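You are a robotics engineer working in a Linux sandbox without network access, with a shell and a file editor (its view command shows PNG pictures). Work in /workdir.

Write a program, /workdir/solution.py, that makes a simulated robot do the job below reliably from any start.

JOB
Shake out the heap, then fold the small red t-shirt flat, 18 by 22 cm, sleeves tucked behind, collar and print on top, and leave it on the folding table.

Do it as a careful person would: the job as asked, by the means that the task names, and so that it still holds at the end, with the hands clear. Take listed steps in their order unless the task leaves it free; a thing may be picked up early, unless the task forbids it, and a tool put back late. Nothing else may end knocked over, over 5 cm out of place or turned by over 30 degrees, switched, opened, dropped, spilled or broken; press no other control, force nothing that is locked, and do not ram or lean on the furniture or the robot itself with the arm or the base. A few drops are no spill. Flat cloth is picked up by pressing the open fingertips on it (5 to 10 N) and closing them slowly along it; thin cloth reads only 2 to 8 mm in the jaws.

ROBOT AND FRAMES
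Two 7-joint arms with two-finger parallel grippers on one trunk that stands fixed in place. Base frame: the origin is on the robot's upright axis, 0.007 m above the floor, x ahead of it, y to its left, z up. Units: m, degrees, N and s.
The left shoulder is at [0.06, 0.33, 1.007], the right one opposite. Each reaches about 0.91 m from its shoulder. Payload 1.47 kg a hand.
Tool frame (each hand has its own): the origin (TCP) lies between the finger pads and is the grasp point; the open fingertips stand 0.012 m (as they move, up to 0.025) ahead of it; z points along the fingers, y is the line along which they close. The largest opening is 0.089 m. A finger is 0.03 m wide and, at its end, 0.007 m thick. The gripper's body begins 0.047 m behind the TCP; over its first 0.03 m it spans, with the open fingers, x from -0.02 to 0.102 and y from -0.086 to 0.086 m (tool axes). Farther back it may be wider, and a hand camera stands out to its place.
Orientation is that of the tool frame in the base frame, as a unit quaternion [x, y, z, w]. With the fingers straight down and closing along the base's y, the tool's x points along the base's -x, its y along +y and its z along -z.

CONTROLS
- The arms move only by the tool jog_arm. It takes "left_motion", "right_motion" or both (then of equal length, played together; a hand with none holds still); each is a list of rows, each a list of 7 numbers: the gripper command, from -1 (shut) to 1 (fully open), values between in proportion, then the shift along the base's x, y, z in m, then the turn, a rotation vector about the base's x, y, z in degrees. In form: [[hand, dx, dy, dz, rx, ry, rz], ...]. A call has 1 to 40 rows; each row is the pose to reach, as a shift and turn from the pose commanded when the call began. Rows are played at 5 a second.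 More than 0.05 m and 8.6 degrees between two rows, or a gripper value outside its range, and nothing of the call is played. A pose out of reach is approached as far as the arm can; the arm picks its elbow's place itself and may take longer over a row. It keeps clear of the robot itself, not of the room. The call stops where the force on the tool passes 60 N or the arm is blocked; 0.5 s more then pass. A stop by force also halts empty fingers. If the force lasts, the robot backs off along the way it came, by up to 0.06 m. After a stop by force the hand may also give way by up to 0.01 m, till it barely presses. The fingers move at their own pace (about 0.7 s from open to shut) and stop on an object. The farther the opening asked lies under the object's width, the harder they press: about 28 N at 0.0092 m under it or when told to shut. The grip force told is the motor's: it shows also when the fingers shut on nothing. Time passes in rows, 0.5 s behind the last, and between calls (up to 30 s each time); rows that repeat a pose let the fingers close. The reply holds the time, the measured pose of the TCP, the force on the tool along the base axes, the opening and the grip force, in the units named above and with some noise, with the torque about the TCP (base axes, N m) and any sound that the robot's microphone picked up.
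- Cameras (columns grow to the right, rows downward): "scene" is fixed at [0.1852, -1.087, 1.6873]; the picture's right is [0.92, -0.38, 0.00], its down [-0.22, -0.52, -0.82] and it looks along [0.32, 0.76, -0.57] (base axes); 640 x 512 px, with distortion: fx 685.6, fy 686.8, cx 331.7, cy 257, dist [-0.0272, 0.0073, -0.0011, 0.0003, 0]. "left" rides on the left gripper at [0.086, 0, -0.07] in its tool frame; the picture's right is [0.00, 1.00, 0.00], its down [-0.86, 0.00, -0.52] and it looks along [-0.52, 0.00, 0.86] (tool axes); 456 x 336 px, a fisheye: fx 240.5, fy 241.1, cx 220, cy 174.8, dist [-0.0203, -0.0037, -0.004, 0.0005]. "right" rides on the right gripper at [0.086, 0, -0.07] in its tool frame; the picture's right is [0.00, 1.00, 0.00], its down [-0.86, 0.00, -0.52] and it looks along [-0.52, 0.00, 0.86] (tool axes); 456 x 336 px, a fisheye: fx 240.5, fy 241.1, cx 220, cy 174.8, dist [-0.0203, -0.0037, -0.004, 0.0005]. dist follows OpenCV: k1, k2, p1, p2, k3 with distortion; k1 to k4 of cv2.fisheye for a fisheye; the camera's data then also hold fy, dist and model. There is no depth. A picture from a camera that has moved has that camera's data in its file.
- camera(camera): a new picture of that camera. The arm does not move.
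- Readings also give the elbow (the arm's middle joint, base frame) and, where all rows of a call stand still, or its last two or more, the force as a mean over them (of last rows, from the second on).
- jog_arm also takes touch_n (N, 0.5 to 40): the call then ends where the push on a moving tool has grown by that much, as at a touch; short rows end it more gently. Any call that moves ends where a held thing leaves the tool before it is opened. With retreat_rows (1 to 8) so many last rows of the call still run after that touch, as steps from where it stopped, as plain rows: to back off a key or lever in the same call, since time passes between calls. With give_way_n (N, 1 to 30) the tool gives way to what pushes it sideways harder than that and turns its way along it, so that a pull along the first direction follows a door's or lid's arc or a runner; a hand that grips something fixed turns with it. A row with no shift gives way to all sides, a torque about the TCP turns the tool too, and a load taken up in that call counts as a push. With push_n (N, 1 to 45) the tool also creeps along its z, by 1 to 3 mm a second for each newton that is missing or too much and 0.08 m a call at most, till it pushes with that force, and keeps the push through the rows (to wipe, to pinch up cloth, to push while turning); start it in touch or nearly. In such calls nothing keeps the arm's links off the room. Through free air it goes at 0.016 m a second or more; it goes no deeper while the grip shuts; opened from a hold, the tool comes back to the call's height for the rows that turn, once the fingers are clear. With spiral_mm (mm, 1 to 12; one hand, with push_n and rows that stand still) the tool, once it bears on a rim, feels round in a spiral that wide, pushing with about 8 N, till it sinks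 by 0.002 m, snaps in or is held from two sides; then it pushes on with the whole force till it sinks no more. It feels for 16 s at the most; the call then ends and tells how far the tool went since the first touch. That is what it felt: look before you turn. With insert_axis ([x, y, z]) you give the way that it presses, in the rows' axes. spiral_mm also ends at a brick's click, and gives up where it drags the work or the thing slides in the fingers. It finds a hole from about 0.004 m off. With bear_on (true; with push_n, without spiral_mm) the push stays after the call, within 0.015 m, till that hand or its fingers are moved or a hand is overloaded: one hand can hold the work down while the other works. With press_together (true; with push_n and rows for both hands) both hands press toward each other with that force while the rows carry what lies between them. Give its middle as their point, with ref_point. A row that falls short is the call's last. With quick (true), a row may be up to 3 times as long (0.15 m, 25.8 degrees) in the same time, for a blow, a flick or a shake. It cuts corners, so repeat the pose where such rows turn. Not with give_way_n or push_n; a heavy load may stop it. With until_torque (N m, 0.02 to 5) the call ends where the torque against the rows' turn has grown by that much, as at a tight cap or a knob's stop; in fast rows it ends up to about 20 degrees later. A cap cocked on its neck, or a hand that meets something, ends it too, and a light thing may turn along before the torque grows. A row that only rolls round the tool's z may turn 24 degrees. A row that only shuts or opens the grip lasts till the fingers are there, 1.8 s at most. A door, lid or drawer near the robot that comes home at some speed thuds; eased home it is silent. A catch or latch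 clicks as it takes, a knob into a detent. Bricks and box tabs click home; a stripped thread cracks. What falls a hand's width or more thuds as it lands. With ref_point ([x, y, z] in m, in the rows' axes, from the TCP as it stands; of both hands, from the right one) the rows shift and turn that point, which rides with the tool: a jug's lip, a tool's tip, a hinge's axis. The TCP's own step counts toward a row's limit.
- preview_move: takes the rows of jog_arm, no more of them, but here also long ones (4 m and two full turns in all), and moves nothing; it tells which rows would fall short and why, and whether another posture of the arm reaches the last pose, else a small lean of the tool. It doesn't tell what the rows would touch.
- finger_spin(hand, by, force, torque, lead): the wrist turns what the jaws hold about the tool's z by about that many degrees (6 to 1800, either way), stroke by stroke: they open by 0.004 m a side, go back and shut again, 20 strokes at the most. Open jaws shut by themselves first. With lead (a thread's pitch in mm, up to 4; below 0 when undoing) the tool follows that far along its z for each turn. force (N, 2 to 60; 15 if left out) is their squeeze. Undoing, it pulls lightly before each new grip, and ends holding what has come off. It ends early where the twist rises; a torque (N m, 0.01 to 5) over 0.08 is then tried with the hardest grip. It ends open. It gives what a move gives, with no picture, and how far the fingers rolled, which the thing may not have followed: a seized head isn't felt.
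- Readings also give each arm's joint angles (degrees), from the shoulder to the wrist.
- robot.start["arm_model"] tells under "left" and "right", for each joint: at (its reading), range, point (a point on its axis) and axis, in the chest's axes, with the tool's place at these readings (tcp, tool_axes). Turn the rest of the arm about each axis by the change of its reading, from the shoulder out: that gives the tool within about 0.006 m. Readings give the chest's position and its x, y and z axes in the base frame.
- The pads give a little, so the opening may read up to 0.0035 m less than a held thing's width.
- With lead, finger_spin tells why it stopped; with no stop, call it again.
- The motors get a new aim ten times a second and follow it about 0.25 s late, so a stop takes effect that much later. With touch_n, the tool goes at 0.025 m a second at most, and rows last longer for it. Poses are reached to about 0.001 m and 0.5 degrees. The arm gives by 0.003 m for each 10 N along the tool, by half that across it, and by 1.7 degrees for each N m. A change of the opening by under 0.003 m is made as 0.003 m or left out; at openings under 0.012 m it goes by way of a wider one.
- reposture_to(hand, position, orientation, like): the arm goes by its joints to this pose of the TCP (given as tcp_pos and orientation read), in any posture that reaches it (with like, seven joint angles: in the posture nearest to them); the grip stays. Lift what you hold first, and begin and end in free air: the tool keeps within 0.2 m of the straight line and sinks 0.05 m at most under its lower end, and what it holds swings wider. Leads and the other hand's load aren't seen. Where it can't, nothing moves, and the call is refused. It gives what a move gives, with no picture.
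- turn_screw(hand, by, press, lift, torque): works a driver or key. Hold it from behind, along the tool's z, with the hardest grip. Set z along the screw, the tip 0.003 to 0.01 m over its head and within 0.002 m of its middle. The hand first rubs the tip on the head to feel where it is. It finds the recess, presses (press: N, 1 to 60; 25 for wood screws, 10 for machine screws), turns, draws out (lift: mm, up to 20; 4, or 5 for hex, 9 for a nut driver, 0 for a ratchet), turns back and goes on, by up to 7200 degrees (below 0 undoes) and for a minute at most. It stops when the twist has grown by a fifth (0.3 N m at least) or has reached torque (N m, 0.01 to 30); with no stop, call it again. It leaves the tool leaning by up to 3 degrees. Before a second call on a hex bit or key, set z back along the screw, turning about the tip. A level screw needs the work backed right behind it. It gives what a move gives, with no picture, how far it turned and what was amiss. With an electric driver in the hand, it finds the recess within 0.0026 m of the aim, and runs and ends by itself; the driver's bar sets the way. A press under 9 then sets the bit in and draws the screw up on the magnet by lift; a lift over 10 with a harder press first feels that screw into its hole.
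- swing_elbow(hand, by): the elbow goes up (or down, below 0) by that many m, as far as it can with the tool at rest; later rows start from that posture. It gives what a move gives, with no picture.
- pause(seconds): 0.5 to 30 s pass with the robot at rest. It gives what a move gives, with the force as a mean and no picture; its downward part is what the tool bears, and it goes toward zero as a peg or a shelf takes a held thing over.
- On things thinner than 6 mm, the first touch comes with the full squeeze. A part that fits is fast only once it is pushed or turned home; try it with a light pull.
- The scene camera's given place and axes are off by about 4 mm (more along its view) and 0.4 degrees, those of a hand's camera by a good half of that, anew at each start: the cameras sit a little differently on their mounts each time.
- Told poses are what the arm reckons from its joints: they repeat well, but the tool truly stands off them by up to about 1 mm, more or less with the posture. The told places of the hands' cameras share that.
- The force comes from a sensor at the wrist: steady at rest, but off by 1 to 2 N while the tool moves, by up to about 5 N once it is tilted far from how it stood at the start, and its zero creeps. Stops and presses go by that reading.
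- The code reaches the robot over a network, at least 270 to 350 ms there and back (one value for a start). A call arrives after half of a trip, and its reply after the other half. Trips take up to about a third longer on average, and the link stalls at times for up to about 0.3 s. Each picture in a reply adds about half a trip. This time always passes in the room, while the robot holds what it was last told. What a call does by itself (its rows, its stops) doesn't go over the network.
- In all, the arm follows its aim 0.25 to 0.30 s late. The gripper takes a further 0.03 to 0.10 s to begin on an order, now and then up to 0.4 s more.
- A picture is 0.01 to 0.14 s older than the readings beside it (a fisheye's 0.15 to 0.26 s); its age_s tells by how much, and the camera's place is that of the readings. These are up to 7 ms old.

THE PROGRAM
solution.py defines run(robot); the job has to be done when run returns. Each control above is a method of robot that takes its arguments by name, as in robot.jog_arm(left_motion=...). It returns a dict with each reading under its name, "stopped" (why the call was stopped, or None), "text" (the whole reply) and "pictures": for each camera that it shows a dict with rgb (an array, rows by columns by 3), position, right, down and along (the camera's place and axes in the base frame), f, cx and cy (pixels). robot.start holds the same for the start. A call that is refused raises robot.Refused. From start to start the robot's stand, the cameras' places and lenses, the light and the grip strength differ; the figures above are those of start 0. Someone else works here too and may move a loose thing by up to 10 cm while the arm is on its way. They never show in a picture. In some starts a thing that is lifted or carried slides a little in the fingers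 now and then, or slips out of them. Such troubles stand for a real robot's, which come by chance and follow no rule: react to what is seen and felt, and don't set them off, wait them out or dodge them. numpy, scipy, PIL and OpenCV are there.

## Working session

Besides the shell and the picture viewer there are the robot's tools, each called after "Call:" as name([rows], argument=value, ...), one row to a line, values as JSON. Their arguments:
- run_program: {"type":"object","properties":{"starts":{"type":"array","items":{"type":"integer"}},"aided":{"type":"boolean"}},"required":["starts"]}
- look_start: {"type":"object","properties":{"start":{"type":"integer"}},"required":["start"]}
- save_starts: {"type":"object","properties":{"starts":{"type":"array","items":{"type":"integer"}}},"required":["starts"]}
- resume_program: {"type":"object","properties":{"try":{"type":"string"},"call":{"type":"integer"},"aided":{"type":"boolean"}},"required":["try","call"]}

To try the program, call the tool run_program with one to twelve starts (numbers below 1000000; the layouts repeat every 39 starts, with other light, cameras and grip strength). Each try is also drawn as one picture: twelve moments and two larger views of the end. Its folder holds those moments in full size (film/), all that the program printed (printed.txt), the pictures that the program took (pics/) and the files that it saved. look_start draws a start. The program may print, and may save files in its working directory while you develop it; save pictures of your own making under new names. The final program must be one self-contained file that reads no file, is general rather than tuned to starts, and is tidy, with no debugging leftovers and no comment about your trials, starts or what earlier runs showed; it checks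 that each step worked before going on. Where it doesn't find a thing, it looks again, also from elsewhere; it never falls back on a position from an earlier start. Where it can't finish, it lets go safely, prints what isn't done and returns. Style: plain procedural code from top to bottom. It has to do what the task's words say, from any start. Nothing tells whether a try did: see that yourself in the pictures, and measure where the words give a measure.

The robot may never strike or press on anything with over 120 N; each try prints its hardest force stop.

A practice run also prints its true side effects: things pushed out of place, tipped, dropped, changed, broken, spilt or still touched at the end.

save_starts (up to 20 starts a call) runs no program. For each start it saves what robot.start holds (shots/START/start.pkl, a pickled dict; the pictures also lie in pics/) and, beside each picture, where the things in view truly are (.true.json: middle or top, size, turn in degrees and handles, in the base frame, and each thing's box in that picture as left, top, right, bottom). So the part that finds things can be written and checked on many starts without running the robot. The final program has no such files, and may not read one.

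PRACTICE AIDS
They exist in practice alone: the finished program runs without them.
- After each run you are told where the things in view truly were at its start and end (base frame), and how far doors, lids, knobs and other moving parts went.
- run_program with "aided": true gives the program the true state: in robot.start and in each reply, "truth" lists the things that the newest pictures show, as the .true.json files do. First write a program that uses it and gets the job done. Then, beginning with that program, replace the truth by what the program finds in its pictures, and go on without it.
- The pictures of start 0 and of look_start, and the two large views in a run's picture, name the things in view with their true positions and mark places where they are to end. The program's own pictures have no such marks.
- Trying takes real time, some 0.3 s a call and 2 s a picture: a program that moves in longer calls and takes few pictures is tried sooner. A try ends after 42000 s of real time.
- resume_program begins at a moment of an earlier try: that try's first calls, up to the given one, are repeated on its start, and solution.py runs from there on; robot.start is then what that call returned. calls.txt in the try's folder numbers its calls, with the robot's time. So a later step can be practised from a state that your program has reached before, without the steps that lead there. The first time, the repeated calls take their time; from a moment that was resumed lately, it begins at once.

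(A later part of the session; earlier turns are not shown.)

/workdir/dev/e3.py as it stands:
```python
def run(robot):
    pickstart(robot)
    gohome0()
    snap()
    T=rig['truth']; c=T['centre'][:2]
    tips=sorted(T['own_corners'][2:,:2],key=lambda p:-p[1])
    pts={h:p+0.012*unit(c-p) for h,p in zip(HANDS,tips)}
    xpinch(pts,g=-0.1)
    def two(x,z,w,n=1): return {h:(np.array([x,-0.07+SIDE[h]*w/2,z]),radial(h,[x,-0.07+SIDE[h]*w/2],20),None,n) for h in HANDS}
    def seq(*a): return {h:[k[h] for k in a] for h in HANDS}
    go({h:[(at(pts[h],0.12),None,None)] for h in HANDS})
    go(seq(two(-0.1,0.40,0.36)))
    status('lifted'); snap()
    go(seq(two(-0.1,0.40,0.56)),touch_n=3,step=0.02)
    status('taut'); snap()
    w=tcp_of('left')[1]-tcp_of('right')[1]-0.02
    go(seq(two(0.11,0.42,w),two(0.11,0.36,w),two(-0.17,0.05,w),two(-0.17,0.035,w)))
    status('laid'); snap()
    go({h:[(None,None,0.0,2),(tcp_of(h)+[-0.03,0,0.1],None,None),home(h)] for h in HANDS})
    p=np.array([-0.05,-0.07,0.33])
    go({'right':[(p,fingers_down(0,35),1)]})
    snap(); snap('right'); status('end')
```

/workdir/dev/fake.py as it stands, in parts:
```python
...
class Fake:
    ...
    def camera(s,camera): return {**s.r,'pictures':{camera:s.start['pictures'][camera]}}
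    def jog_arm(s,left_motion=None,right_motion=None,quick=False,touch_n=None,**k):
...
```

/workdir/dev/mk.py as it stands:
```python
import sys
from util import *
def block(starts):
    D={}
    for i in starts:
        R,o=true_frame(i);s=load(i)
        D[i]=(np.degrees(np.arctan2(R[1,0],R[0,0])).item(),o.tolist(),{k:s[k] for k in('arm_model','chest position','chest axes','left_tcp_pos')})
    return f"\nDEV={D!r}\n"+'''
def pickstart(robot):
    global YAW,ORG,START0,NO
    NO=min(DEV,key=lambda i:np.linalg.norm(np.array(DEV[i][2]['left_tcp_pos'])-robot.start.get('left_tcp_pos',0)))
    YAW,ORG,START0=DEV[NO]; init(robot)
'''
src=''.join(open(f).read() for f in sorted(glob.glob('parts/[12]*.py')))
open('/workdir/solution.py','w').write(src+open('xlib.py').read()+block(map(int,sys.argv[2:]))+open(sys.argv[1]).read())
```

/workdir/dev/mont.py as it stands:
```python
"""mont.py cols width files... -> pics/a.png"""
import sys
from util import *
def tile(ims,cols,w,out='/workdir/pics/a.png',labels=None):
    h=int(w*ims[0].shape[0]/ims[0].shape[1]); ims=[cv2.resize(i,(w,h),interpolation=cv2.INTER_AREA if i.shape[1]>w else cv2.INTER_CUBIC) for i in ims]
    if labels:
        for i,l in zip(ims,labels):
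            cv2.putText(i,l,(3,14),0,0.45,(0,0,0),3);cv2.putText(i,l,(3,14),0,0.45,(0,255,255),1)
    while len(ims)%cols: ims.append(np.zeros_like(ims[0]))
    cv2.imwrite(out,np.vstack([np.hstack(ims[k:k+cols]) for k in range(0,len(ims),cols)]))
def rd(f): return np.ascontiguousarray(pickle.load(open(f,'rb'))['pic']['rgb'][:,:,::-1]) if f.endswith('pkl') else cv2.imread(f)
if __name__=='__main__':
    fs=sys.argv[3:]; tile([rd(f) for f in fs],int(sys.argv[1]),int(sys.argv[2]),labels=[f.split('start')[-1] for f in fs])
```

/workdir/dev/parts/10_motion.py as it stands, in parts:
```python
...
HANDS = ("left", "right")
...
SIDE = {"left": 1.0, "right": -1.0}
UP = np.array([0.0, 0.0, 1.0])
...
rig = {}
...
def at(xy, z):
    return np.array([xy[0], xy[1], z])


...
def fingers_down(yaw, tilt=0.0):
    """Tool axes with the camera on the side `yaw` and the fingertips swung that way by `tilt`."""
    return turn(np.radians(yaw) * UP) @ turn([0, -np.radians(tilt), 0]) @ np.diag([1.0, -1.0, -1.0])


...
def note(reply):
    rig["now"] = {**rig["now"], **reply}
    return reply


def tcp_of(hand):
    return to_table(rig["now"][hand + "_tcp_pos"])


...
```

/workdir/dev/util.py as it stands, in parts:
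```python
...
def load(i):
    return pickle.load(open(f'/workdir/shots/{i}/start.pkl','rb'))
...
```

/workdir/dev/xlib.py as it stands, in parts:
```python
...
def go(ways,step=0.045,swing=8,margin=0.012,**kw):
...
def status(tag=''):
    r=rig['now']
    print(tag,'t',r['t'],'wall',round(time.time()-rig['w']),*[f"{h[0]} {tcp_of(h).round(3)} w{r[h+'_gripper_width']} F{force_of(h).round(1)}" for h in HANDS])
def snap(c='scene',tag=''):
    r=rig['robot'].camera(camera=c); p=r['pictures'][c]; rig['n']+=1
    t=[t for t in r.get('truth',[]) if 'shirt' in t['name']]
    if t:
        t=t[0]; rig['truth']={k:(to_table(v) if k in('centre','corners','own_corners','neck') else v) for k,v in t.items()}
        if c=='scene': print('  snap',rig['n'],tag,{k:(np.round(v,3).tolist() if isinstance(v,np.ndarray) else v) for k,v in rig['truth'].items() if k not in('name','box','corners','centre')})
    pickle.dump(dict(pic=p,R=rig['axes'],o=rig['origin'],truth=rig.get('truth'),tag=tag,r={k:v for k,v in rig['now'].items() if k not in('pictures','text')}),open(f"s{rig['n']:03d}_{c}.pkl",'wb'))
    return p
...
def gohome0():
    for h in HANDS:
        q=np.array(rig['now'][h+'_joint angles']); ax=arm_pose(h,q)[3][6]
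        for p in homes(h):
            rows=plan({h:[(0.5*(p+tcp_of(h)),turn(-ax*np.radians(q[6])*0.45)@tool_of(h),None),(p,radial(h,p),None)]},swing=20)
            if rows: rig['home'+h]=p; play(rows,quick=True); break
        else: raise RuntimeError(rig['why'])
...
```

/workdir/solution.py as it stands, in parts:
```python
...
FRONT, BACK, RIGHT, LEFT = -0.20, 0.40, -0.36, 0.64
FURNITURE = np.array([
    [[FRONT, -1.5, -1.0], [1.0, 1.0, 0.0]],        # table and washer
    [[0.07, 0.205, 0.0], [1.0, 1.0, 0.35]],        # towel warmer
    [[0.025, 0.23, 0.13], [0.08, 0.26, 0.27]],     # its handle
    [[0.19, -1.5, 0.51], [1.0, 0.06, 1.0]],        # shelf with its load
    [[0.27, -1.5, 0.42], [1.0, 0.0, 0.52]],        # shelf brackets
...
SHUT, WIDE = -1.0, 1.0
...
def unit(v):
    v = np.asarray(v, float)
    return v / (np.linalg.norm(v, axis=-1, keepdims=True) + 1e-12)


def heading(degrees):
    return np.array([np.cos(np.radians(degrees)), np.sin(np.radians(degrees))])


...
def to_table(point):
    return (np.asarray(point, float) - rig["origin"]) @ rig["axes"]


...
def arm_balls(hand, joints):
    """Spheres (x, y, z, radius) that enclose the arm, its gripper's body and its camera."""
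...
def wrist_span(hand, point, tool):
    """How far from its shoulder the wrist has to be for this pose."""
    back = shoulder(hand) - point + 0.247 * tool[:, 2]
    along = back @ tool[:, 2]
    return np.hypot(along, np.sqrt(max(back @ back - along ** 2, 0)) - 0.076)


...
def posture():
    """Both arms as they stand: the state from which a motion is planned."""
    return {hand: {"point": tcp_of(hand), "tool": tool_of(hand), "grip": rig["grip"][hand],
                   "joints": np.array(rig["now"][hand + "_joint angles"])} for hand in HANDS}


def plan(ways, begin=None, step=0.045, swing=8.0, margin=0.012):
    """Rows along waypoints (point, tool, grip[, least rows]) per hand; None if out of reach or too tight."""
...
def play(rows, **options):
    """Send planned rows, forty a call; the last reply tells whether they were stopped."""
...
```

```bash
cd /workdir/dev; sed -i 's/-0.07+SIDE/-0.11+SIDE/g; s/0.40,0.56/0.40,0.52/; s/two(0.11,0.42,w),two(0.11,0.36,w)/two(0.09,0.42,w),two(0.09,0.34,w)/' e3.py; python3 mk.py e3.py 1 9 21 25 26 28 30 34 35 37 38 && python3 fake.py 1 9 21 25 26 28 30 34 35 37 38| grep -E "===|FAIL|snap 1" | cut -c1-200
```

```text
=== start 1
  snap 1  {'top_z': 0.928, 'own_corners': [[-0.14, -0.094, 0.002], [-0.09, -0.049, 0.02], [-0.071, -0.125, 0.001], [-0.166, 0.079, 0.001]], 'lies_open': 0.22, 'neck': [-0.029, -0.007, 0.01]}
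FAIL ('left', 'room', array([0.06111111, 0.14      , 0.30777778])) [33, 329, 261] go(seq(two(0.09,0.42,w),two(0.09,0.34,w),two(-0.17,0.05,w),two(-0.17,0.035,w)))
=== start 9
  snap 1  {'top_z': 0.948, 'own_corners': [[-0.106, -0.06, 0.008], [-0.098, -0.058, 0.005], [-0.08, -0.086, 0.001], [-0.161, 0.102, 0.001]], 'lies_open': 0.21, 'neck': [-0.041, 0.018, 0.014]}
FAIL ('arms', array([-0.0821053 , -0.07457611,  0.2       ])) [33, 320, 300, 261] go({h:[(at(p,z0+0.08),radial(h,p),g),(at(p,0.045),radial(h,p),g)] for h,p in pts.items()})
=== start 21
  snap 1  {'top_z': 0.977, 'own_corners': [[-0.147, 0.05, 0.002], [-0.086, 0.065, 0.002], [-0.024, 0.048, 0.001], [-0.143, 0.146, 0.001]], 'lies_open': 0.19, 'neck': [-0.033, 0.11, 0.008]}
FAIL ('arms', array([-0.06852091,  0.03945831,  0.21625   ])) [33, 320, 300, 261] go({h:[(at(p,z0+0.08),radial(h,p),g),(at(p,0.045),radial(h,p),g)] for h,p in pts.items()})
=== start 25
  snap 1  {'top_z': 0.955, 'own_corners': [[-0.076, 0.015, 0.011], [-0.08, 0.042, 0.005], [-0.138, 0.134, 0.001], [-0.056, 0.029, 0.001]], 'lies_open': 0.19, 'neck': [-0.148, 0.03, 0.007]}
FAIL ('arms', array([-0.10060038,  0.00988552,  0.21857143])) [33, 320, 300, 261] go({h:[(at(p,z0+0.08),radial(h,p),g),(at(p,0.045),radial(h,p),g)] for h,p in pts.items()})
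=== start 26
  snap 1  {'top_z': 0.961, 'own_corners': [[-0.142, 0.045, 0.001], [-0.114, 0.11, 0.01], [-0.025, 0.077, 0.001], [-0.143, 0.122, 0.001]], 'lies_open': 0.17, 'neck': [0.011, 0.118, 0.001]}
FAIL ('arms', array([-0.14470486,  0.02085909,  0.25571429])) [33, 320, 300, 261] go({h:[(at(p,z0+0.08),radial(h,p),g),(at(p,0.045),radial(h,p),g)] for h,p in pts.items()})
=== start 28
  snap 1  {'top_z': 0.975, 'own_corners': [[-0.102, 0.039, 0.001], [-0.078, 0.039, 0.001], [0.016, 0.026, 0.001], [-0.155, 0.114, 0.001]], 'lies_open': 0.2, 'neck': [-0.031, 0.096, 0.006]}
FAIL ('arms', array([-0.06742389,  0.00817096,  0.2325    ])) [33, 320, 300, 261] go({h:[(at(p,z0+0.08),radial(h,p),g),(at(p,0.045),radial(h,p),g)] for h,p in pts.items()})
=== start 30
  snap 1  {'top_z': 0.929, 'own_corners': [[-0.132, -0.108, 0.001], [-0.115, -0.039, 0.001], [-0.072, -0.07, 0.001], [-0.163, 0.098, 0.001]], 'lies_open': 0.23, 'neck': [-0.035, 0.028, 0.013]}
FAIL ('arms', array([-0.07531398, -0.05812554,  0.2       ])) [33, 320, 300, 261] go({h:[(at(p,z0+0.08),radial(h,p),g),(at(p,0.045),radial(h,p),g)] for h,p in pts.items()})
=== start 34
  snap 1  {'top_z': 0.949, 'own_corners': [[-0.101, 0.01, 0.001], [-0.053, 0.032, 0.004], [0.016, -0.039, 0.014], [-0.124, 0.097, 0.001]], 'lies_open': 0.22, 'neck': [0.015, 0.024, 0.006]}
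FAIL ('arms', array([-0.03342832, -0.03706717,  0.21625   ])) [33, 320, 300, 261] go({h:[(at(p,z0+0.08),radial(h,p),g),(at(p,0.045),radial(h,p),g)] for h,p in pts.items()})
=== start 35
  snap 1  {'top_z': 0.933, 'own_corners': [[-0.061, 0.077, 0.002], [-0.092, 0.073, 0.029], [-0.108, 0.146, 0.002], [-0.005, 0.051, 0.001]], 'lies_open': 0.21, 'neck': [-0.149, 0.038, 0.008]}
FAIL ('arms', array([-0.08515876,  0.02913318,  0.2325    ])) [33, 320, 300, 261] go({h:[(at(p,z0+0.08),radial(h,p),g),(at(p,0.045),radial(h,p),g)] for h,p in pts.items()})
=== start 37
  snap 1  {'top_z': 0.938, 'own_corners': [[-0.104, 0.091, 0.009], [-0.075, 0.068, 0.002], [-0.129, 0.128, 0.002], [-0.05, -0.054, 0.001]], 'lies_open': 0.19, 'neck': [-0.164, 0.035, 0.013]}
FAIL ('arms', array([-0.05757072, -0.04486491,  0.2       ])) [33, 320, 300, 261] go({h:[(at(p,z0+0.08),radial(h,p),g),(at(p,0.045),radial(h,p),g)] for h,p in pts.items()})
=== start 38
  snap 1  {'top_z': 0.959, 'own_corners': [[-0.038, -0.034, 0.002], [-0.024, -0.003, 0.002], [-0.125, -0.035, 0.001], [0.023, -0.037, 0.001]], 'lies_open': 0.19, 'neck': [-0.047, -0.091, 0.002]}
FAIL ('arms', array([-0.14260797, -0.04273531,  0.265     ])) [33, 320, 300, 261] go({h:[(at(p,z0+0.08),radial(h,p),g),(at(p,0.045),radial(h,p),g)] for h,p in pts.items()})
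```

```bash
cd /workdir/dev; sed -i 's/-0.11+SIDE/-0.125+SIDE/g; s/0.40,0.52/0.40,0.50/; s/radial(h,\[x,-0.125+SIDE\[h\]\*w\/2\],20)/radial(h,[x,-0.125+SIDE[h]*w\/2],35)/' e3.py; python3 mk.py e3.py 1 && python3 fake.py 1 | grep -E "===|FAIL|end" | cut -c1-200
```

```text
=== start 1
FAIL ('left', 'room', array([0.06111111, 0.115     , 0.30777778])) [33, 329, 261] go(seq(two(0.09,0.42,w),two(0.09,0.34,w),two(-0.17,0.05,w),two(-0.17,0.035,w)))
```

```bash
cd /workdir/dev; sed -i 's/-0.125+SIDE/-0.135+SIDE/g' e3.py; python3 mk.py e3.py 1 && python3 fake.py 1 | grep -E "===|FAIL|end" | cut -c1-200
```

```text
=== start 1
FAIL ('left', 'room', array([-0.2336752 ,  0.13962947,  0.2       ])) [33, 331, 261] go({h:[(None,None,0.0,2),(tcp_of(h)+[-0.03,0,0.1],None,None),home(h)] for h in HANDS})
```

Call:
run_program(starts=[1], aided=true)

```text
start 1: the program ran to its end; ended at 41 s after 18 calls; force stops 0; side effects: none; picture: runs/006_start1/film.png
truly, at the start (base frame, m): folding table top [0.613, -0.14, 0.846], turned -93.0 degrees; small red t-shirt middle [0.521, -0.137, 0.873], its own corners (two of the hem, then the upper outer ends) [[0.468, -0.227, 0.848], [0.521, -0.184, 0.866], [0.536, -0.261, 0.847], [0.451, -0.052, 0.847]], the middle of its top edge [0.584, -0.145, 0.856], 22% lying open; towel warmer door middle [0.723, 0.274, 1.045], turned to 0.0 degrees (shut 0.0, open 110.0); towel warmer switch middle [0.715, 0.125, 0.88], turned to -7.0 degrees (shut -7.0, open 7.0); guest towel middle [0.211, 0.502, 1.098], its own corners [[0.056, 0.499, 0.925], [0.363, 0.484, 0.928], [0.364, 0.507, 0.958], [0.065, 0.519, 0.959]], 5% lying open
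truly, at the end (base frame, m): folding table top [0.613, -0.14, 0.846], turned -93.0 degrees; small red t-shirt middle [0.504, -0.237, 0.855], its own corners (two of the hem, then the upper outer ends) [[0.653, -0.06, 0.849], [0.669, -0.368, 0.848], [0.455, -0.46, 0.859], [0.447, -0.077, 0.857]], the middle of its top edge [0.536, -0.251, 0.856], 58% lying open; guest towel middle [0.211, 0.502, 1.098], its own corners [[0.056, 0.499, 0.925], [0.363, 0.484, 0.928], [0.364, 0.507, 0.958], [0.065, 0.519, 0.959]], 5% lying open
truly, parts that move: towel warmer door turns from 0 (shut) to 110 (open) degrees: 0 at the start, 0 to 0 on the way, 0 at the end; towel warmer switch turns from -7 (shut) to 7 (open) degrees: -7 at the start, -7 to -7 on the way, -7 at the end; tumble dryer water tank slides from 0 (shut) to 200 (open) mm: 0 at the start, 0 to 0 on the way, 0 at the end; tumble dryer program dial turns from 0 (shut) to 315 (open) degrees: 0 at the start, 0 to 0 on the way, 0 at the end
  snap 1  {'top_z': 0.928, 'own_corners': [[-0.14, -0.094, 0.002], [-0.09, -0.049, 0.02], [-0.071, -0.125, 0.001], [-0.166, 0.079, 0.001]], 'lies_open': 0.22, 'neck': [-0.029, -0.007, 0.01]}
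touch t 12.7 wall 48 l [-0.158  0.07   0.031] w0.0404 F[ 0.6 -0.3  1.7] r [-0.072 -0.113  0.027] w0.04 F[ 0.2 -0.1  1.6]
pinched t 21.2 wall 181 l [-0.157  0.069  0.031] w0.0076 F[-0.3 -0.2  7. ] r [-0.072 -0.112  0.027] w0.0048 F[-0.9  1.3  6.7]
lifted t 25.3 wall 237 l [-0.1    0.044  0.401] w0.0072 F[ 0.1 -0.2  0.1] r [-0.1   -0.315  0.4  ] w0.0024 F[-0.5  0.1  0.4]
  snap 2  {'top_z': 1.253, 'own_corners': [[-0.079, 0.061, 0.137], [-0.057, -0.214, 0.096], [-0.091, -0.317, 0.384], [-0.096, 0.044, 0.37]], 'lies_open': 0.16, 'neck': [-0.064, -0.102, 0.276]}
taut t 27.9 wall 273 l [-0.101  0.065  0.4  ] w0.0072 F[ 0.4 -2.9 -0.5] r [-0.099 -0.334  0.399] w0.0024 F[-0.8  2.6  0.3]
  snap 3  {'top_z': 1.254, 'own_corners': [[-0.113, 0.057, 0.136], [-0.093, -0.234, 0.115], [-0.091, -0.336, 0.383], [-0.097, 0.064, 0.37]], 'lies_open': 0.14, 'neck': [-0.071, -0.11, 0.292]}
laid t 32.9 wall 347 l [-0.17   0.054  0.035] w0.0068 F[ 0.  -0.6  1.2] r [-0.171 -0.325  0.035] w0.0024 F[-0.9  0.7  1. ]
  snap 4  {'top_z': 0.892, 'own_corners': [[0.036, 0.082, 0.003], [0.068, -0.225, 0.002], [-0.162, -0.328, 0.019], [-0.166, 0.053, 0.006]], 'lies_open': 0.53, 'neck': [-0.071, -0.115, 0.01]}
  snap 5  {'top_z': 0.891, 'own_corners': [[0.036, 0.082, 0.003], [0.068, -0.225, 0.002], [-0.141, -0.328, 0.013], [-0.169, 0.054, 0.011]], 'lies_open': 0.58, 'neck': [-0.071, -0.115, 0.01]}
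end t 40.2 wall 381 l [-0.3    0.208  0.329] w0.0884 F[ 0.2  0.  -0.3] r [-0.05  -0.069  0.329] w0.0888 F[-0.7 -0.   0.1]
```

```bash
cd /workdir/dev; python3 mont.py 2 800 ../runs/006_start1/s00[3-6]*
```

```text
(no output)
```

View /workdir/pics/a.png

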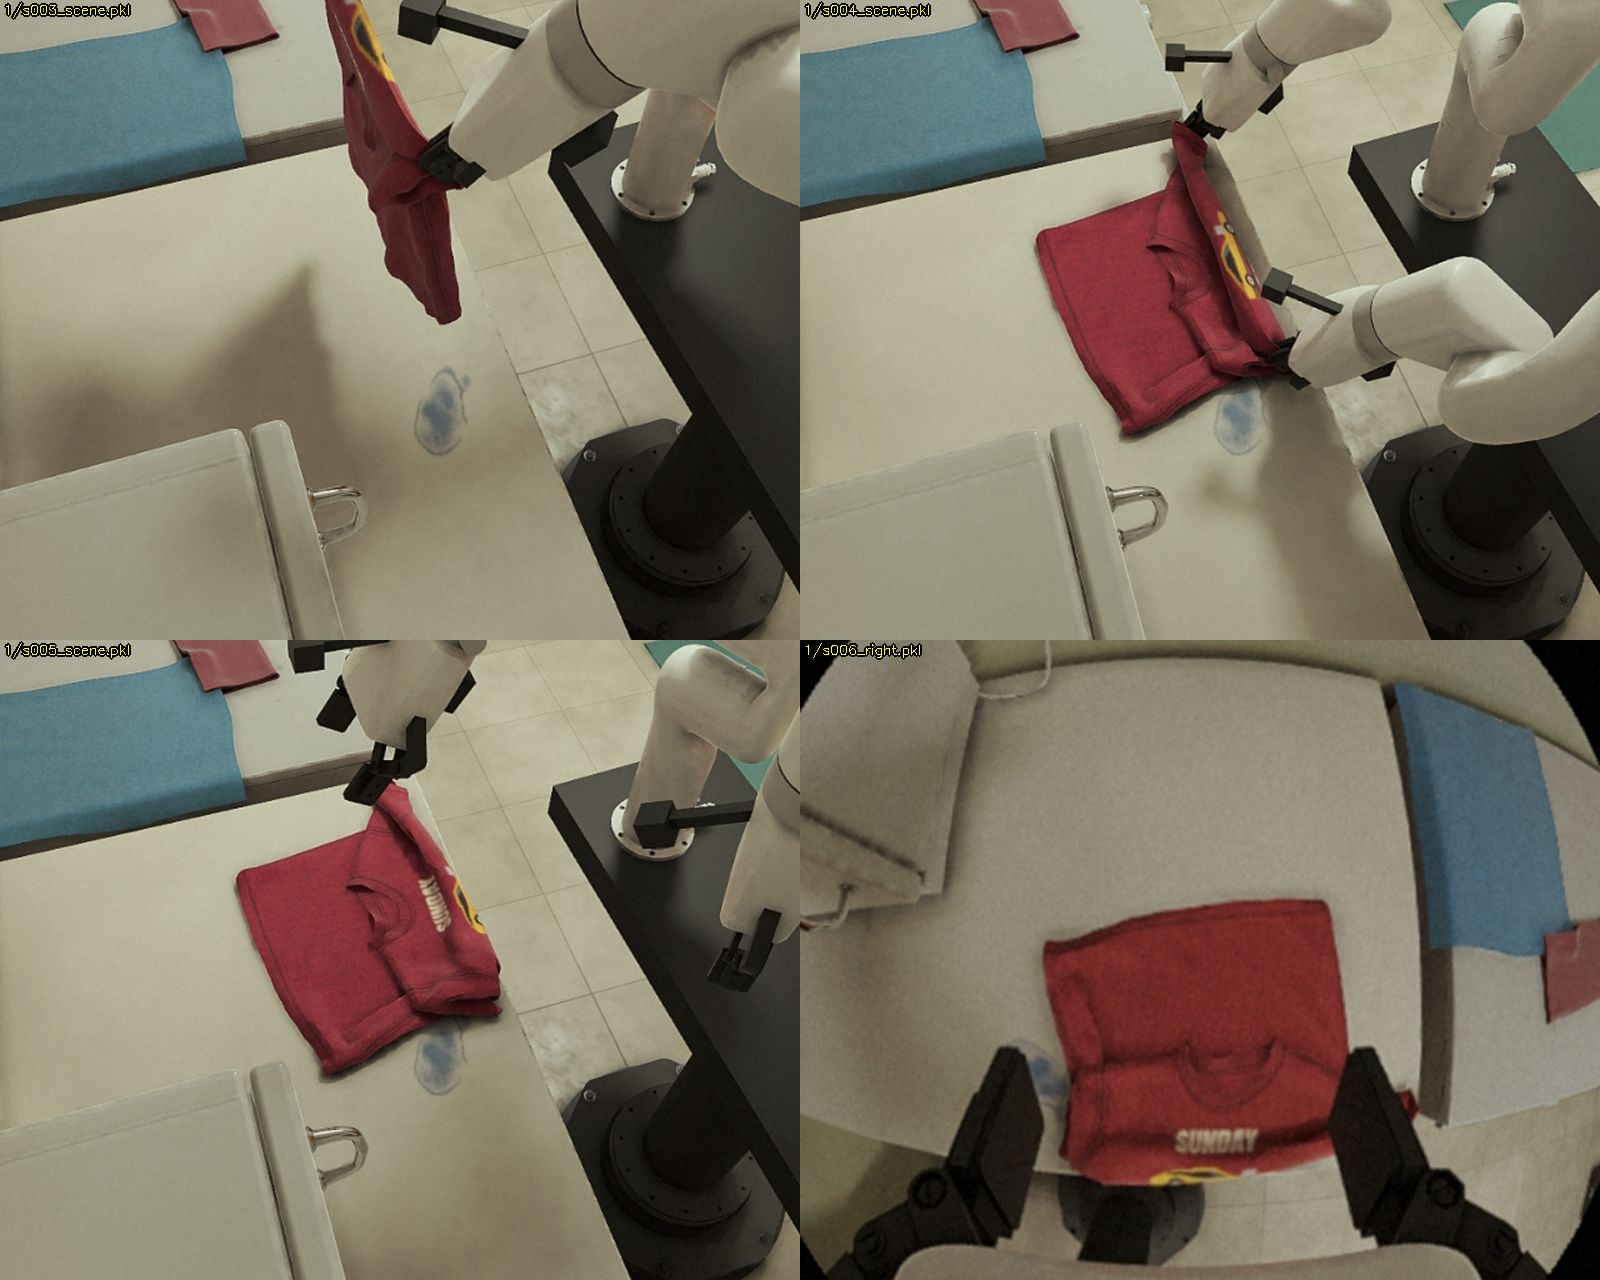

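```bash
cd /workdir/dev; cat > e4.py <<'EOF'
def seq(*a): return {h:[k[h] for k in a] for h in HANDS}
def run(robot):
    pickstart(robot)
    pts={'left':np.array([0.020,0.058]),'right':np.array([0.046,-0.203])}
    M={'left':fingers_down(-20,25),'right':fingers_down(0,0)}
    g=-0.2
    go({'right':[(at(pts['right'],0.2),M['right'],g)]})
    go({h:[(at(p,0.15),M[h],g),(at(p,0.04),M[h],g)] for h,p in pts.items()})
    status('above')
    go({h:[(None,None,g,4)] for h in pts},push_n=7)
    status('touch')
    go({h:[(tcp_of(h)+0.001*UP,None,-1,5),(None,None,-1,1)] for h in pts},push_n=7)
    status('pinched'); snap('right')
    def two(x,z,w,n=1,t=35): return {h:(np.array([x,-0.08+SIDE[h]*w/2,z]),fingers_down(-20 if h=='left' else 0,t),None,n) for h in HANDS}
    go(seq(two(0.02,0.1,0.25,t=15),two(-0.1,0.47,0.25,t=45)))
    status('lifted'); snap(); snap('right')
    go(seq(two(-0.1,0.47,0.32,t=45)),touch_n=2,step=0.02)
    status('taut')
    w=tcp_of('left')[1]-tcp_of('right')[1]-0.01
    go(seq(two(-0.25,0.47,w,t=45)))
    status('back')
    go(seq(two(0.15,0.36,w,t=60),two(0.13,0.24,w,t=55),two(0.02,0.14,w,2,t=50),two(-0.17,0.04,w,5)),quick=True,step=0.145,swing=24)
    status('laid'); snap()
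    go({h:[(None,None,0.0,1),(tcp_of(h)+[-0.03,0,0.1],None,None),(tcp_of(h)+[-0.05,0.05*SIDE[h],0.3],None,None)] for h in HANDS})
    go({'right':[(np.array([0.03,-0.12,0.33]),fingers_down(0,30),1)]})
    snap(); snap('right'); status('end')
EOF
python3 mk.py e4.py 1 && python3 fake.py 1 | grep -E "===|FAIL|end" | cut -c1-200
```

```text
=== start 1
FAIL ('right', 'reach', array([-0.14995988, -0.18150775,  0.23388696])) [33, 319, 261] go({'right':[(at(pts['right'],0.2),M['right'],g)]})
```

Call:
resume_program(try="006_start1", call=18, aided=true)

```text
start 1: the program crashed; ended at 66 s after 12 calls; force stops 0; side effects: race tee is still touched; picture: runs/007_start1/film.png
truly, at the start (base frame, m): folding table top [0.613, -0.14, 0.846], turned -93.0 degrees; small red t-shirt middle [0.521, -0.137, 0.873], its own corners (two of the hem, then the upper outer ends) [[0.468, -0.227, 0.848], [0.521, -0.184, 0.866], [0.536, -0.261, 0.847], [0.451, -0.052, 0.847]], the middle of its top edge [0.584, -0.145, 0.856], 22% lying open; towel warmer door middle [0.723, 0.274, 1.045], turned to 0.0 degrees (shut 0.0, open 110.0); towel warmer switch middle [0.715, 0.125, 0.88], turned to -7.0 degrees (shut -7.0, open 7.0); guest towel middle [0.211, 0.502, 1.098], its own corners [[0.056, 0.499, 0.925], [0.363, 0.484, 0.928], [0.364, 0.507, 0.958], [0.065, 0.519, 0.959]], 5% lying open
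truly, at the end (base frame, m): folding table top [0.613, -0.14, 0.846], turned -93.0 degrees; small red t-shirt middle [0.599, -0.224, 0.856], its own corners (two of the hem, then the upper outer ends) [[0.458, -0.08, 0.849], [0.483, -0.339, 0.87], [0.721, -0.354, 0.868], [0.734, -0.088, 0.862]], the middle of its top edge [0.628, -0.249, 0.847], 60% lying open; tumble dryer water tank middle [0.484, -0.645, 0.764], slid to 0.0 (shut 0.0, open 0.2); towel warmer switch middle [0.715, 0.125, 0.88], turned to -7.0 degrees (shut -7.0, open 7.0)
truly, parts that move: towel warmer door turns from 0 (shut) to 110 (open) degrees: 0 at the start, 0 to 0 on the way, 0 at the end; towel warmer switch turns from -7 (shut) to 7 (open) degrees: -7 at the start, -7 to -7 on the way, -7 at the end; tumble dryer water tank slides from 0 (shut) to 200 (open) mm: 0 at the start, 0 to 0 on the way, 0 at the end; tumble dryer program dial turns from 0 (shut) to 315 (open) degrees: 0 at the start, 0 to 0 on the way, 0 at the end
above t 47.0 wall 8 l [0.02  0.058 0.042] w0.0356 F[ 0.3  0.1 -0.1] r [ 0.046 -0.203  0.039] w0.0356 F[0.1 0.1 0.2]
touch t 48.7 wall 16 l [0.024 0.057 0.031] w0.0356 F[-0.4  0.4  2.4] r [ 0.046 -0.203  0.027] w0.0356 F[-0.2 -0.   2.2]
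pinched t 51.8 wall 40 l [0.027 0.055 0.031] w0.0032 F[-0.1 -0.3  7. ] r [ 0.046 -0.203  0.027] w0.0024 F[-0.4  0.7  7.3]
  short left 0.006 [ 51.   6.  -3.  71. -20.  62.  28.] [49.3, 5.6, -1.1, 72.7, -19.8, 61.6, 28.4]
lifted t 55.4 wall 72 l [-0.1    0.047  0.464] w0.0032 F[ 0.6  0.4 -1.1] r [-0.101 -0.206  0.465] w0.0024 F[-0.4 -0.2 -0.2]
  snap 2  {'top_z': 1.325, 'own_corners': [[-0.083, 0.047, 0.426], [-0.055, -0.186, 0.454], [-0.082, -0.218, 0.133], [-0.1, 0.073, 0.127]], 'lies_open': 0.19, 'neck': [-0.106, -0.117, 0.061]}
taut t 58.3 wall 90 l [-0.101  0.057  0.466] w0.0032 F[ 0.6 -1.5 -0.2] r [-0.101 -0.217  0.466] w0.0024 F[-1.2  1.5 -0.3]
back t 60.0 wall 101 l [-0.248  0.053  0.469] w0.0032 F[ 0.6 -0.7 -1. ] r [-0.249 -0.212  0.469] w0.0024 F[-0.7  0.4 -1. ]
  short right 0.003 [ -6. -24.  16. 171.  41.  -2. -28.] [30.9, -31.9, -48.3, 164.9, -82.4, 13.2, 60.8]
laid t 65.7 wall 146 l [-0.172  0.052  0.04 ] w0.0032 F[ 0.7 -0.4  0.2] r [-0.17  -0.212  0.043] w0.0024 F[-0.7  0.5 -0.1]
  snap 4  {'top_z': 0.897, 'own_corners': [[-0.158, 0.052, 0.003], [-0.119, -0.206, 0.024], [0.119, -0.208, 0.022], [0.118, 0.058, 0.016]], 'lies_open': 0.6, 'neck': [0.021, -0.108, 0.001]}
Traceback (most recent call last):
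  File "solution.py", line 336, in run
    go({h:[(None,None,0.0,1),(tcp_of(h)+[-0.03,0,0.1],None,None),(tcp_of(h)+[-0.05,0.05*SIDE[h],0.3],None,None)] for h in HANDS})
    ~~^^^^^^^^^^^^^^^^^^^^^^^^^^^^^^^^^^^^^^^^^^^^^^^^^^^^^^^^^^^^^^^^^^^^^^^^^^^^^^^^^^^^^^^^^^^^^^^^^^^^^^^^^^^^^^^^^^^^^^^^^^^
  File "solution.py", line 261, in go
    if rows is None: raise RuntimeError(str(rig['why']))
                     ^^^^^^^^^^^^^^^^^^^^^^^^^^^^^^^^^^^
RuntimeError: ('left', 'room', array([-0.21364036,  0.08168787,  0.26      ]))
```

```bash
cd /workdir/dev; python3 mont.py 2 800 ../runs/007_start1/s00[1-4]*
```

```text
(no output)
```

View /workdir/pics/a.png

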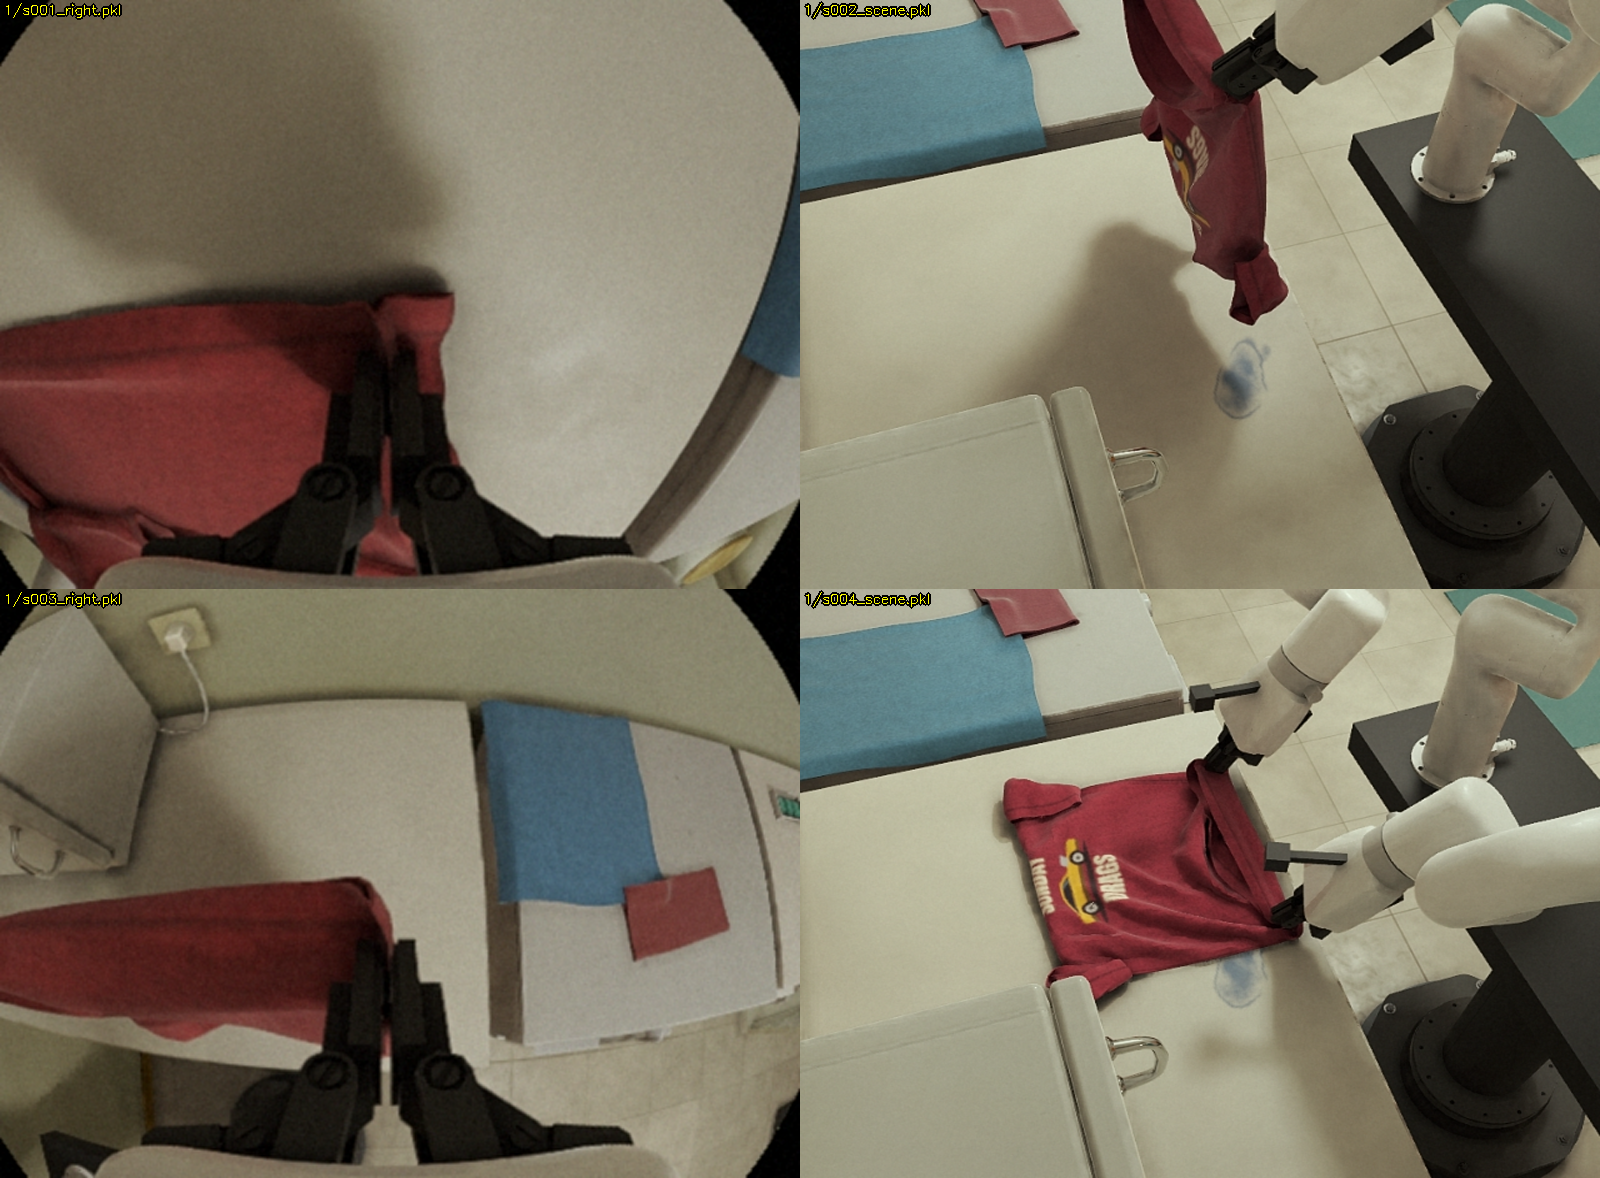

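```bash
cd /workdir/dev; cat > e5.py <<'EOF'
def run(robot):
    pickstart(robot)
    gohome0()
    h='right'; p=np.array([-0.1,-0.2,0.4])
    go({h:[(p,fingers_down(0,35),-1)]})
    def t(name,rows,**kw):
        t0=rig['now']['t']; r=note(robot.jog_arm(right_motion=[[-1,*x,0,0,0] for x in rows],**kw))
        print(name,len(rows),'extra',round(r['t']-t0-0.2*len(rows),2),r['stopped'],[l for l in r['text'].split('\n') if not l.startswith(('t:','left','right_','right j','chest','stops','hardest'))])
    t('still',[[0,0,0]]*4)
    for a in (0.045,0.09,0.14):
        for name,d in (('x',[1,0,0]),('y',[0,-1,0]),('z',[0,0,-1])):
            d=(a*np.array(d)).tolist()
            t(f'{name}{a}',[d,d,[0,0,0],[0,0,0]]*2,quick=a>0.05)
    t('nodwell',[[0,0,-0.09],[0,0,0]]*4,quick=True)
    t('long y',[[0,-0.14*k,0] for k in (1,2,2,1,0)],quick=True)
    t('long z',[[0,0,-0.12*k] for k in (1,2,2,1,0)],quick=True)
    t('long x',[[0.11*k,0,-0.08*k] for k in (1,2,2,1,0)],quick=True)
EOF
python3 mk.py e5.py 1
```

```text
(no output)
```

Call:
run_program(starts=[1], aided=true)

```text
start 1: the program ran to its end; ended at 41 s after 17 calls; force stops 0; side effects: none; picture: runs/008_start1/film.png
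truly, at the start (base frame, m): folding table top [0.613, -0.14, 0.846], turned -93.0 degrees; small red t-shirt middle [0.521, -0.137, 0.873], its own corners (two of the hem, then the upper outer ends) [[0.468, -0.227, 0.848], [0.521, -0.184, 0.866], [0.536, -0.261, 0.847], [0.451, -0.052, 0.847]], the middle of its top edge [0.584, -0.145, 0.856], 22% lying open; towel warmer door middle [0.723, 0.274, 1.045], turned to 0.0 degrees (shut 0.0, open 110.0); towel warmer switch middle [0.715, 0.125, 0.88], turned to -7.0 degrees (shut -7.0, open 7.0); guest towel middle [0.211, 0.502, 1.098], its own corners [[0.056, 0.499, 0.925], [0.363, 0.484, 0.928], [0.364, 0.507, 0.958], [0.065, 0.519, 0.959]], 5% lying open
truly, at the end (base frame, m): folding table top [0.613, -0.14, 0.846], turned -93.0 degrees; small red t-shirt middle [0.521, -0.137, 0.873], its own corners (two of the hem, then the upper outer ends) [[0.468, -0.227, 0.848], [0.521, -0.184, 0.866], [0.536, -0.261, 0.847], [0.451, -0.052, 0.847]], the middle of its top edge [0.584, -0.145, 0.856], 22% lying open; guest towel middle [0.211, 0.502, 1.098], its own corners [[0.056, 0.499, 0.925], [0.363, 0.484, 0.928], [0.364, 0.507, 0.958], [0.065, 0.519, 0.959]], 5% lying open
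truly, parts that move: towel warmer door turns from 0 (shut) to 110 (open) degrees: 0 at the start, 0 to 0 on the way, 0 at the end; towel warmer switch turns from -7 (shut) to 7 (open) degrees: -7 at the start, -7 to -7 on the way, -7 at the end
still 4 extra 0.9 None []
x0.045 8 extra 0.8 None []
y0.045 8 extra 1.0 None []
z0.045 8 extra 0.9 None []
x0.09 8 extra 0.9 None []
y0.09 8 extra 1.0 None []
z0.09 8 extra 0.9 None []
x0.14 8 extra 0.9 None []
y0.14 8 extra 1.0 None []
z0.14 8 extra 1.1 None []
nodwell 8 extra 0.8 None []
long y 5 extra 1.8 None []
long z 5 extra 0.8 None []
long x 5 extra 0.9 None []
```

```bash
cd /workdir/dev; cat > parts/20_vision.py <<'EOF'


# ---------------------------------------------------------------- pictures

CELL = 0.002
MAP_X, MAP_Y = np.arange(-0.30, 0.42, CELL), np.arange(-0.48, 0.64, CELL)
MAP = np.stack(np.meshgrid(MAP_X, MAP_Y, indexing="ij"), -1)
ON_TABLE = (MAP[..., 0] > FRONT) & (MAP[..., 0] < BACK) & (MAP[..., 1] > RIGHT)
OPEN_GRIPPER = np.array([
    [[-0.019, 0.040, -0.06], [0.019, 0.060, 0.016]], [[-0.019, -0.060, -0.06], [0.019, -0.040, 0.016]],
    [[-0.021, 0.045, -0.09], [0.021, 0.092, -0.022]], [[-0.021, -0.092, -0.09], [0.021, -0.045, -0.022]],
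    [[-0.04, -0.07, -0.2], [0.04, 0.07, -0.062]],
])


def project(picture, points):
    """Pixels of base-frame points, and which of them the picture covers."""
    rays = np.asarray(points, float) - picture["position"]
    x, y, z = rays @ picture["right"], rays @ picture["down"], rays @ picture["along"]
    k = picture.get("dist", np.zeros(5))
    if picture.get("model") == "fisheye":
        radius = np.hypot(x, y) + 1e-12
        angle = np.arctan2(radius, z)
        gain = angle * np.polyval([k[3], k[2], k[1], k[0], 1], angle ** 2) / radius
        u, v, covered = x * gain, y * gain, angle < 1.02
    else:
        x, y = x / np.maximum(z, 0.01), y / np.maximum(z, 0.01)
        square = x * x + y * y
        gain = np.polyval([k[4], k[1], k[0], 1], np.minimum(square, 2))
        u = x * gain + 2 * k[2] * x * y + k[3] * (square + 2 * x * x)
        v = y * gain + k[2] * (square + 2 * y * y) + 2 * k[3] * x * y
        covered = (z > 0.01) & (square < 2)
    u, v = picture["cx"] + picture["f"] * u, picture["cy"] + picture.get("fy", picture["f"]) * v
    rows, columns = picture["rgb"].shape[:2]
    return u, v, covered & (u > 1) & (u < columns - 2) & (v > 1) & (v < rows - 2)


def sample(picture, points):
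    u, v, covered = project(picture, points)
    return cv2.remap(picture["rgb"], u.astype(np.float32), v.astype(np.float32), cv2.INTER_LINEAR), covered


def behind_boxes(eye, points, boxes):
    rays = points - eye + 1e-9
    hidden = np.zeros(points.shape[:-1], bool)
    for low, high in boxes:
        one, two = (low - eye) / rays, (high - eye) / rays
        enter, leave = np.minimum(one, two).max(-1), np.maximum(one, two).min(-1)
        hidden |= (enter < leave) & (enter < 1) & (leave > 0)
    return hidden


def hidden_cells(camera, eye):
    """Cells of the map that furniture or the robot hide from a camera."""
    coarse = MAP[1::3, 1::3]
    points = np.dstack([coarse, np.full(coarse.shape[:2], 0.004)])
    hidden = behind_boxes(eye, points, FURNITURE[[1, 3]])
    rays, state = unit(points - eye), posture()
    for hand, arm in state.items():
        tcp, tool = arm["point"], arm["tool"]
        hidden |= behind_boxes((eye - tcp) @ tool, (points - tcp) @ tool, OPEN_GRIPPER)
        for ball in arm_balls(hand, arm["joints"])[:12 if hand == camera else None]:
            offset = ball[:3] - eye
            along = rays @ offset
            hidden |= (along > 0) & (offset @ offset - along ** 2 < (ball[3] + 0.015) ** 2)
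    return cv2.resize(hidden.astype(np.float32), MAP.shape[1::-1]) > 0


def top_view(camera, picture):
    """A picture redrawn on the table's plane, with the table's colour made neutral."""
    points = np.dstack([MAP, np.full(MAP.shape[:2], 0.004)])
    rgb, seen = sample(picture, points @ rig["axes"].T + rig["origin"])
    eye = to_table(picture["position"])
    seen &= ~hidden_cells(camera, eye)
    tone = np.log(cv2.GaussianBlur(rgb.astype(np.float32), (0, 0), 0.6) + 6)
    red = tone[..., 0] - tone[..., 1]
    if (seen & ON_TABLE).sum() > 500:
        bare = seen & ON_TABLE & (red < np.percentile(red[seen & ON_TABLE], 8) + 0.15)
        tone -= np.median(tone[bare], axis=0)
    return {"rgb": rgb, "tone": tone, "seen": seen, "eye": eye}


def disc(radius):
    size = 2 * int(round(radius / CELL)) + 1
    return cv2.getStructuringElement(cv2.MORPH_ELLIPSE, (size, size))


def morph(mask, operation, radius):
    return cv2.morphologyEx(mask.astype(np.uint8), operation, disc(radius)) > 0


def shirt_cells(view):
    """The shirt in a top view: the largest red patch on the table, with its print filled in."""
    tone, seen = view["tone"], view["seen"]
    red, yellow = tone[..., 0] - tone[..., 1], tone[..., 1] - tone[..., 2]
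    strong = seen & ON_TABLE & (red > 0.45)
    if strong.sum() < 100:
        return np.zeros_like(seen)
    cloth = seen & (red > 0.42 * np.median(red[strong])) & (ON_TABLE | (red > yellow + 0.2))
    cloth |= seen & (yellow > 0.6) & (MAP[..., 0] > FRONT + 0.012) & morph(cloth, cv2.MORPH_DILATE, 0.02)
    cloth = morph(morph(cloth, cv2.MORPH_CLOSE, 0.004), cv2.MORPH_OPEN, 0.004)
    labels, count = ndimage.label(cloth)
    sizes = np.bincount(labels[ON_TABLE], minlength=count + 2)[1:]
    return ndimage.binary_fill_holes(labels == 1 + sizes.argmax())
EOF
cat >> xlib.py <<'EOF'
def seq(*a): return {h:[k[h] for k in a] for h in a[0]}
def lookouts(h,y=-0.06):
    for x in np.arange(0.0,-0.4,-0.04):
        for z in (0.58,0.52):
            tilt=31+7-np.degrees(np.arctan2(x+0.23,z)); M=fingers_down(0,tilt)
            p=np.array([x,y,z])-M@[0.086,0,-0.07]
            if wrist_span(h,p,M)<0.625: yield p,M,WIDE
def xlook(h,y=-0.06):
    for w in lookouts(h,y):
        rows=plan({h:[w]},step=0.09,swing=16)
        if rows: play(rows+rows[-1:],quick=True); break
    else: print('no lookout',rig['why'])
    return top_view(h,snap(h))
EOF
cat > e6.py <<'EOF'
def run(robot):
    pickstart(robot)
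    def two(c,ang,z,w=0.265,n=1):
        out={}
        for h in HANDS:
            p=at(np.array(c)+SIDE[h]*w/2*heading(90+ang),z); out[h]=(p,fingers_down((-20 if h=='left' else 0)+ang,0),None,n)
        return out
    go(seq(two((-0.04,-0.03),40,0.46),two((0.0,0.17),80,0.45)))
    status('turned'); snap()
    go(seq(two((-0.005,0.12),80,0.39),two((-0.01,0.06),80,0.35),two((-0.05,-0.24),80,0.04)),step=0.035)
    status('laid'); snap()
    go({h:[(None,None,0.0,1),(tcp_of(h)+[-0.0,-0.02,0.1],None,None)] for h in HANDS})
    go({'left':[(np.array([-0.28,0.2,0.3]),fingers_down(-40,0),1)]})
    xlook('right');snap(); status('end')
EOF
python3 mk.py e6.py 1; tail -13 ../runs/007_start1/calls.txt; cat > fres.py <<'EOF'
"""dry run from a saved reading: fres.py start pkl"""
from fake import *
f=Fake(int(sys.argv[1])); r=pickle.load(open(sys.argv[2],'rb'))['r']; r={k:v for k,v in r.items() if k.startswith(('left_','right_'))}; f.r.update(r); f.start.update(r)
os.chdir('/tmp/fake')
sp=importlib.util.spec_from_file_location('sol','/workdir/solution.py');m=importlib.util.module_from_spec(sp);sp.loader.exec_module(m); m.run(f)
EOF
python3 fres.py 1 ../runs/007_start1/s003_right.pkl 2>&1 | grep -v snap
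```

```text
18 41.0 s camera
19 43.0 s jog_arm
20 47.0 s jog_arm
21 48.7 s jog_arm
22 51.8 s jog_arm
23 52.1 s camera
24 55.4 s jog_arm
25 55.8 s camera
26 56.4 s camera
27 58.3 s jog_arm
28 60.0 s jog_arm
29 65.7 s jog_arm
30 66.1 s camera
turned t 3.5 wall 0 l [-0.13   0.193  0.45 ] w0.003 F[ 0.6  0.4 -1.1] r [0.13  0.147 0.45 ] w0.003 F[-0.4 -0.2 -0.2]
Traceback (most recent call last):
  File "/workdir/dev/fres.py", line 5, in <module>
    sp=importlib.util.spec_from_file_location('sol','/workdir/solution.py');m=importlib.util.module_from_spec(sp);sp.loader.exec_module(m); m.run(f)
                                                                                                                                            ~~~~~^^^
  File "/workdir/solution.py", line 439, in run
    go(seq(two((-0.005,0.12),80,0.39),two((-0.01,0.06),80,0.35),two((-0.05,-0.24),80,0.04)),step=0.035)
    ~~^^^^^^^^^^^^^^^^^^^^^^^^^^^^^^^^^^^^^^^^^^^^^^^^^^^^^^^^^^^^^^^^^^^^^^^^^^^^^^^^^^^^^^^^^^^^^^^^^
  File "/workdir/solution.py", line 365, in go
    if rows is None: raise RuntimeError(str(rig['why']))
                     ^^^^^^^^^^^^^^^^^^^^^^^^^^^^^^^^^^^
RuntimeError: ('arms', array([0.12882036, 0.13032495, 0.43      ]))
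```

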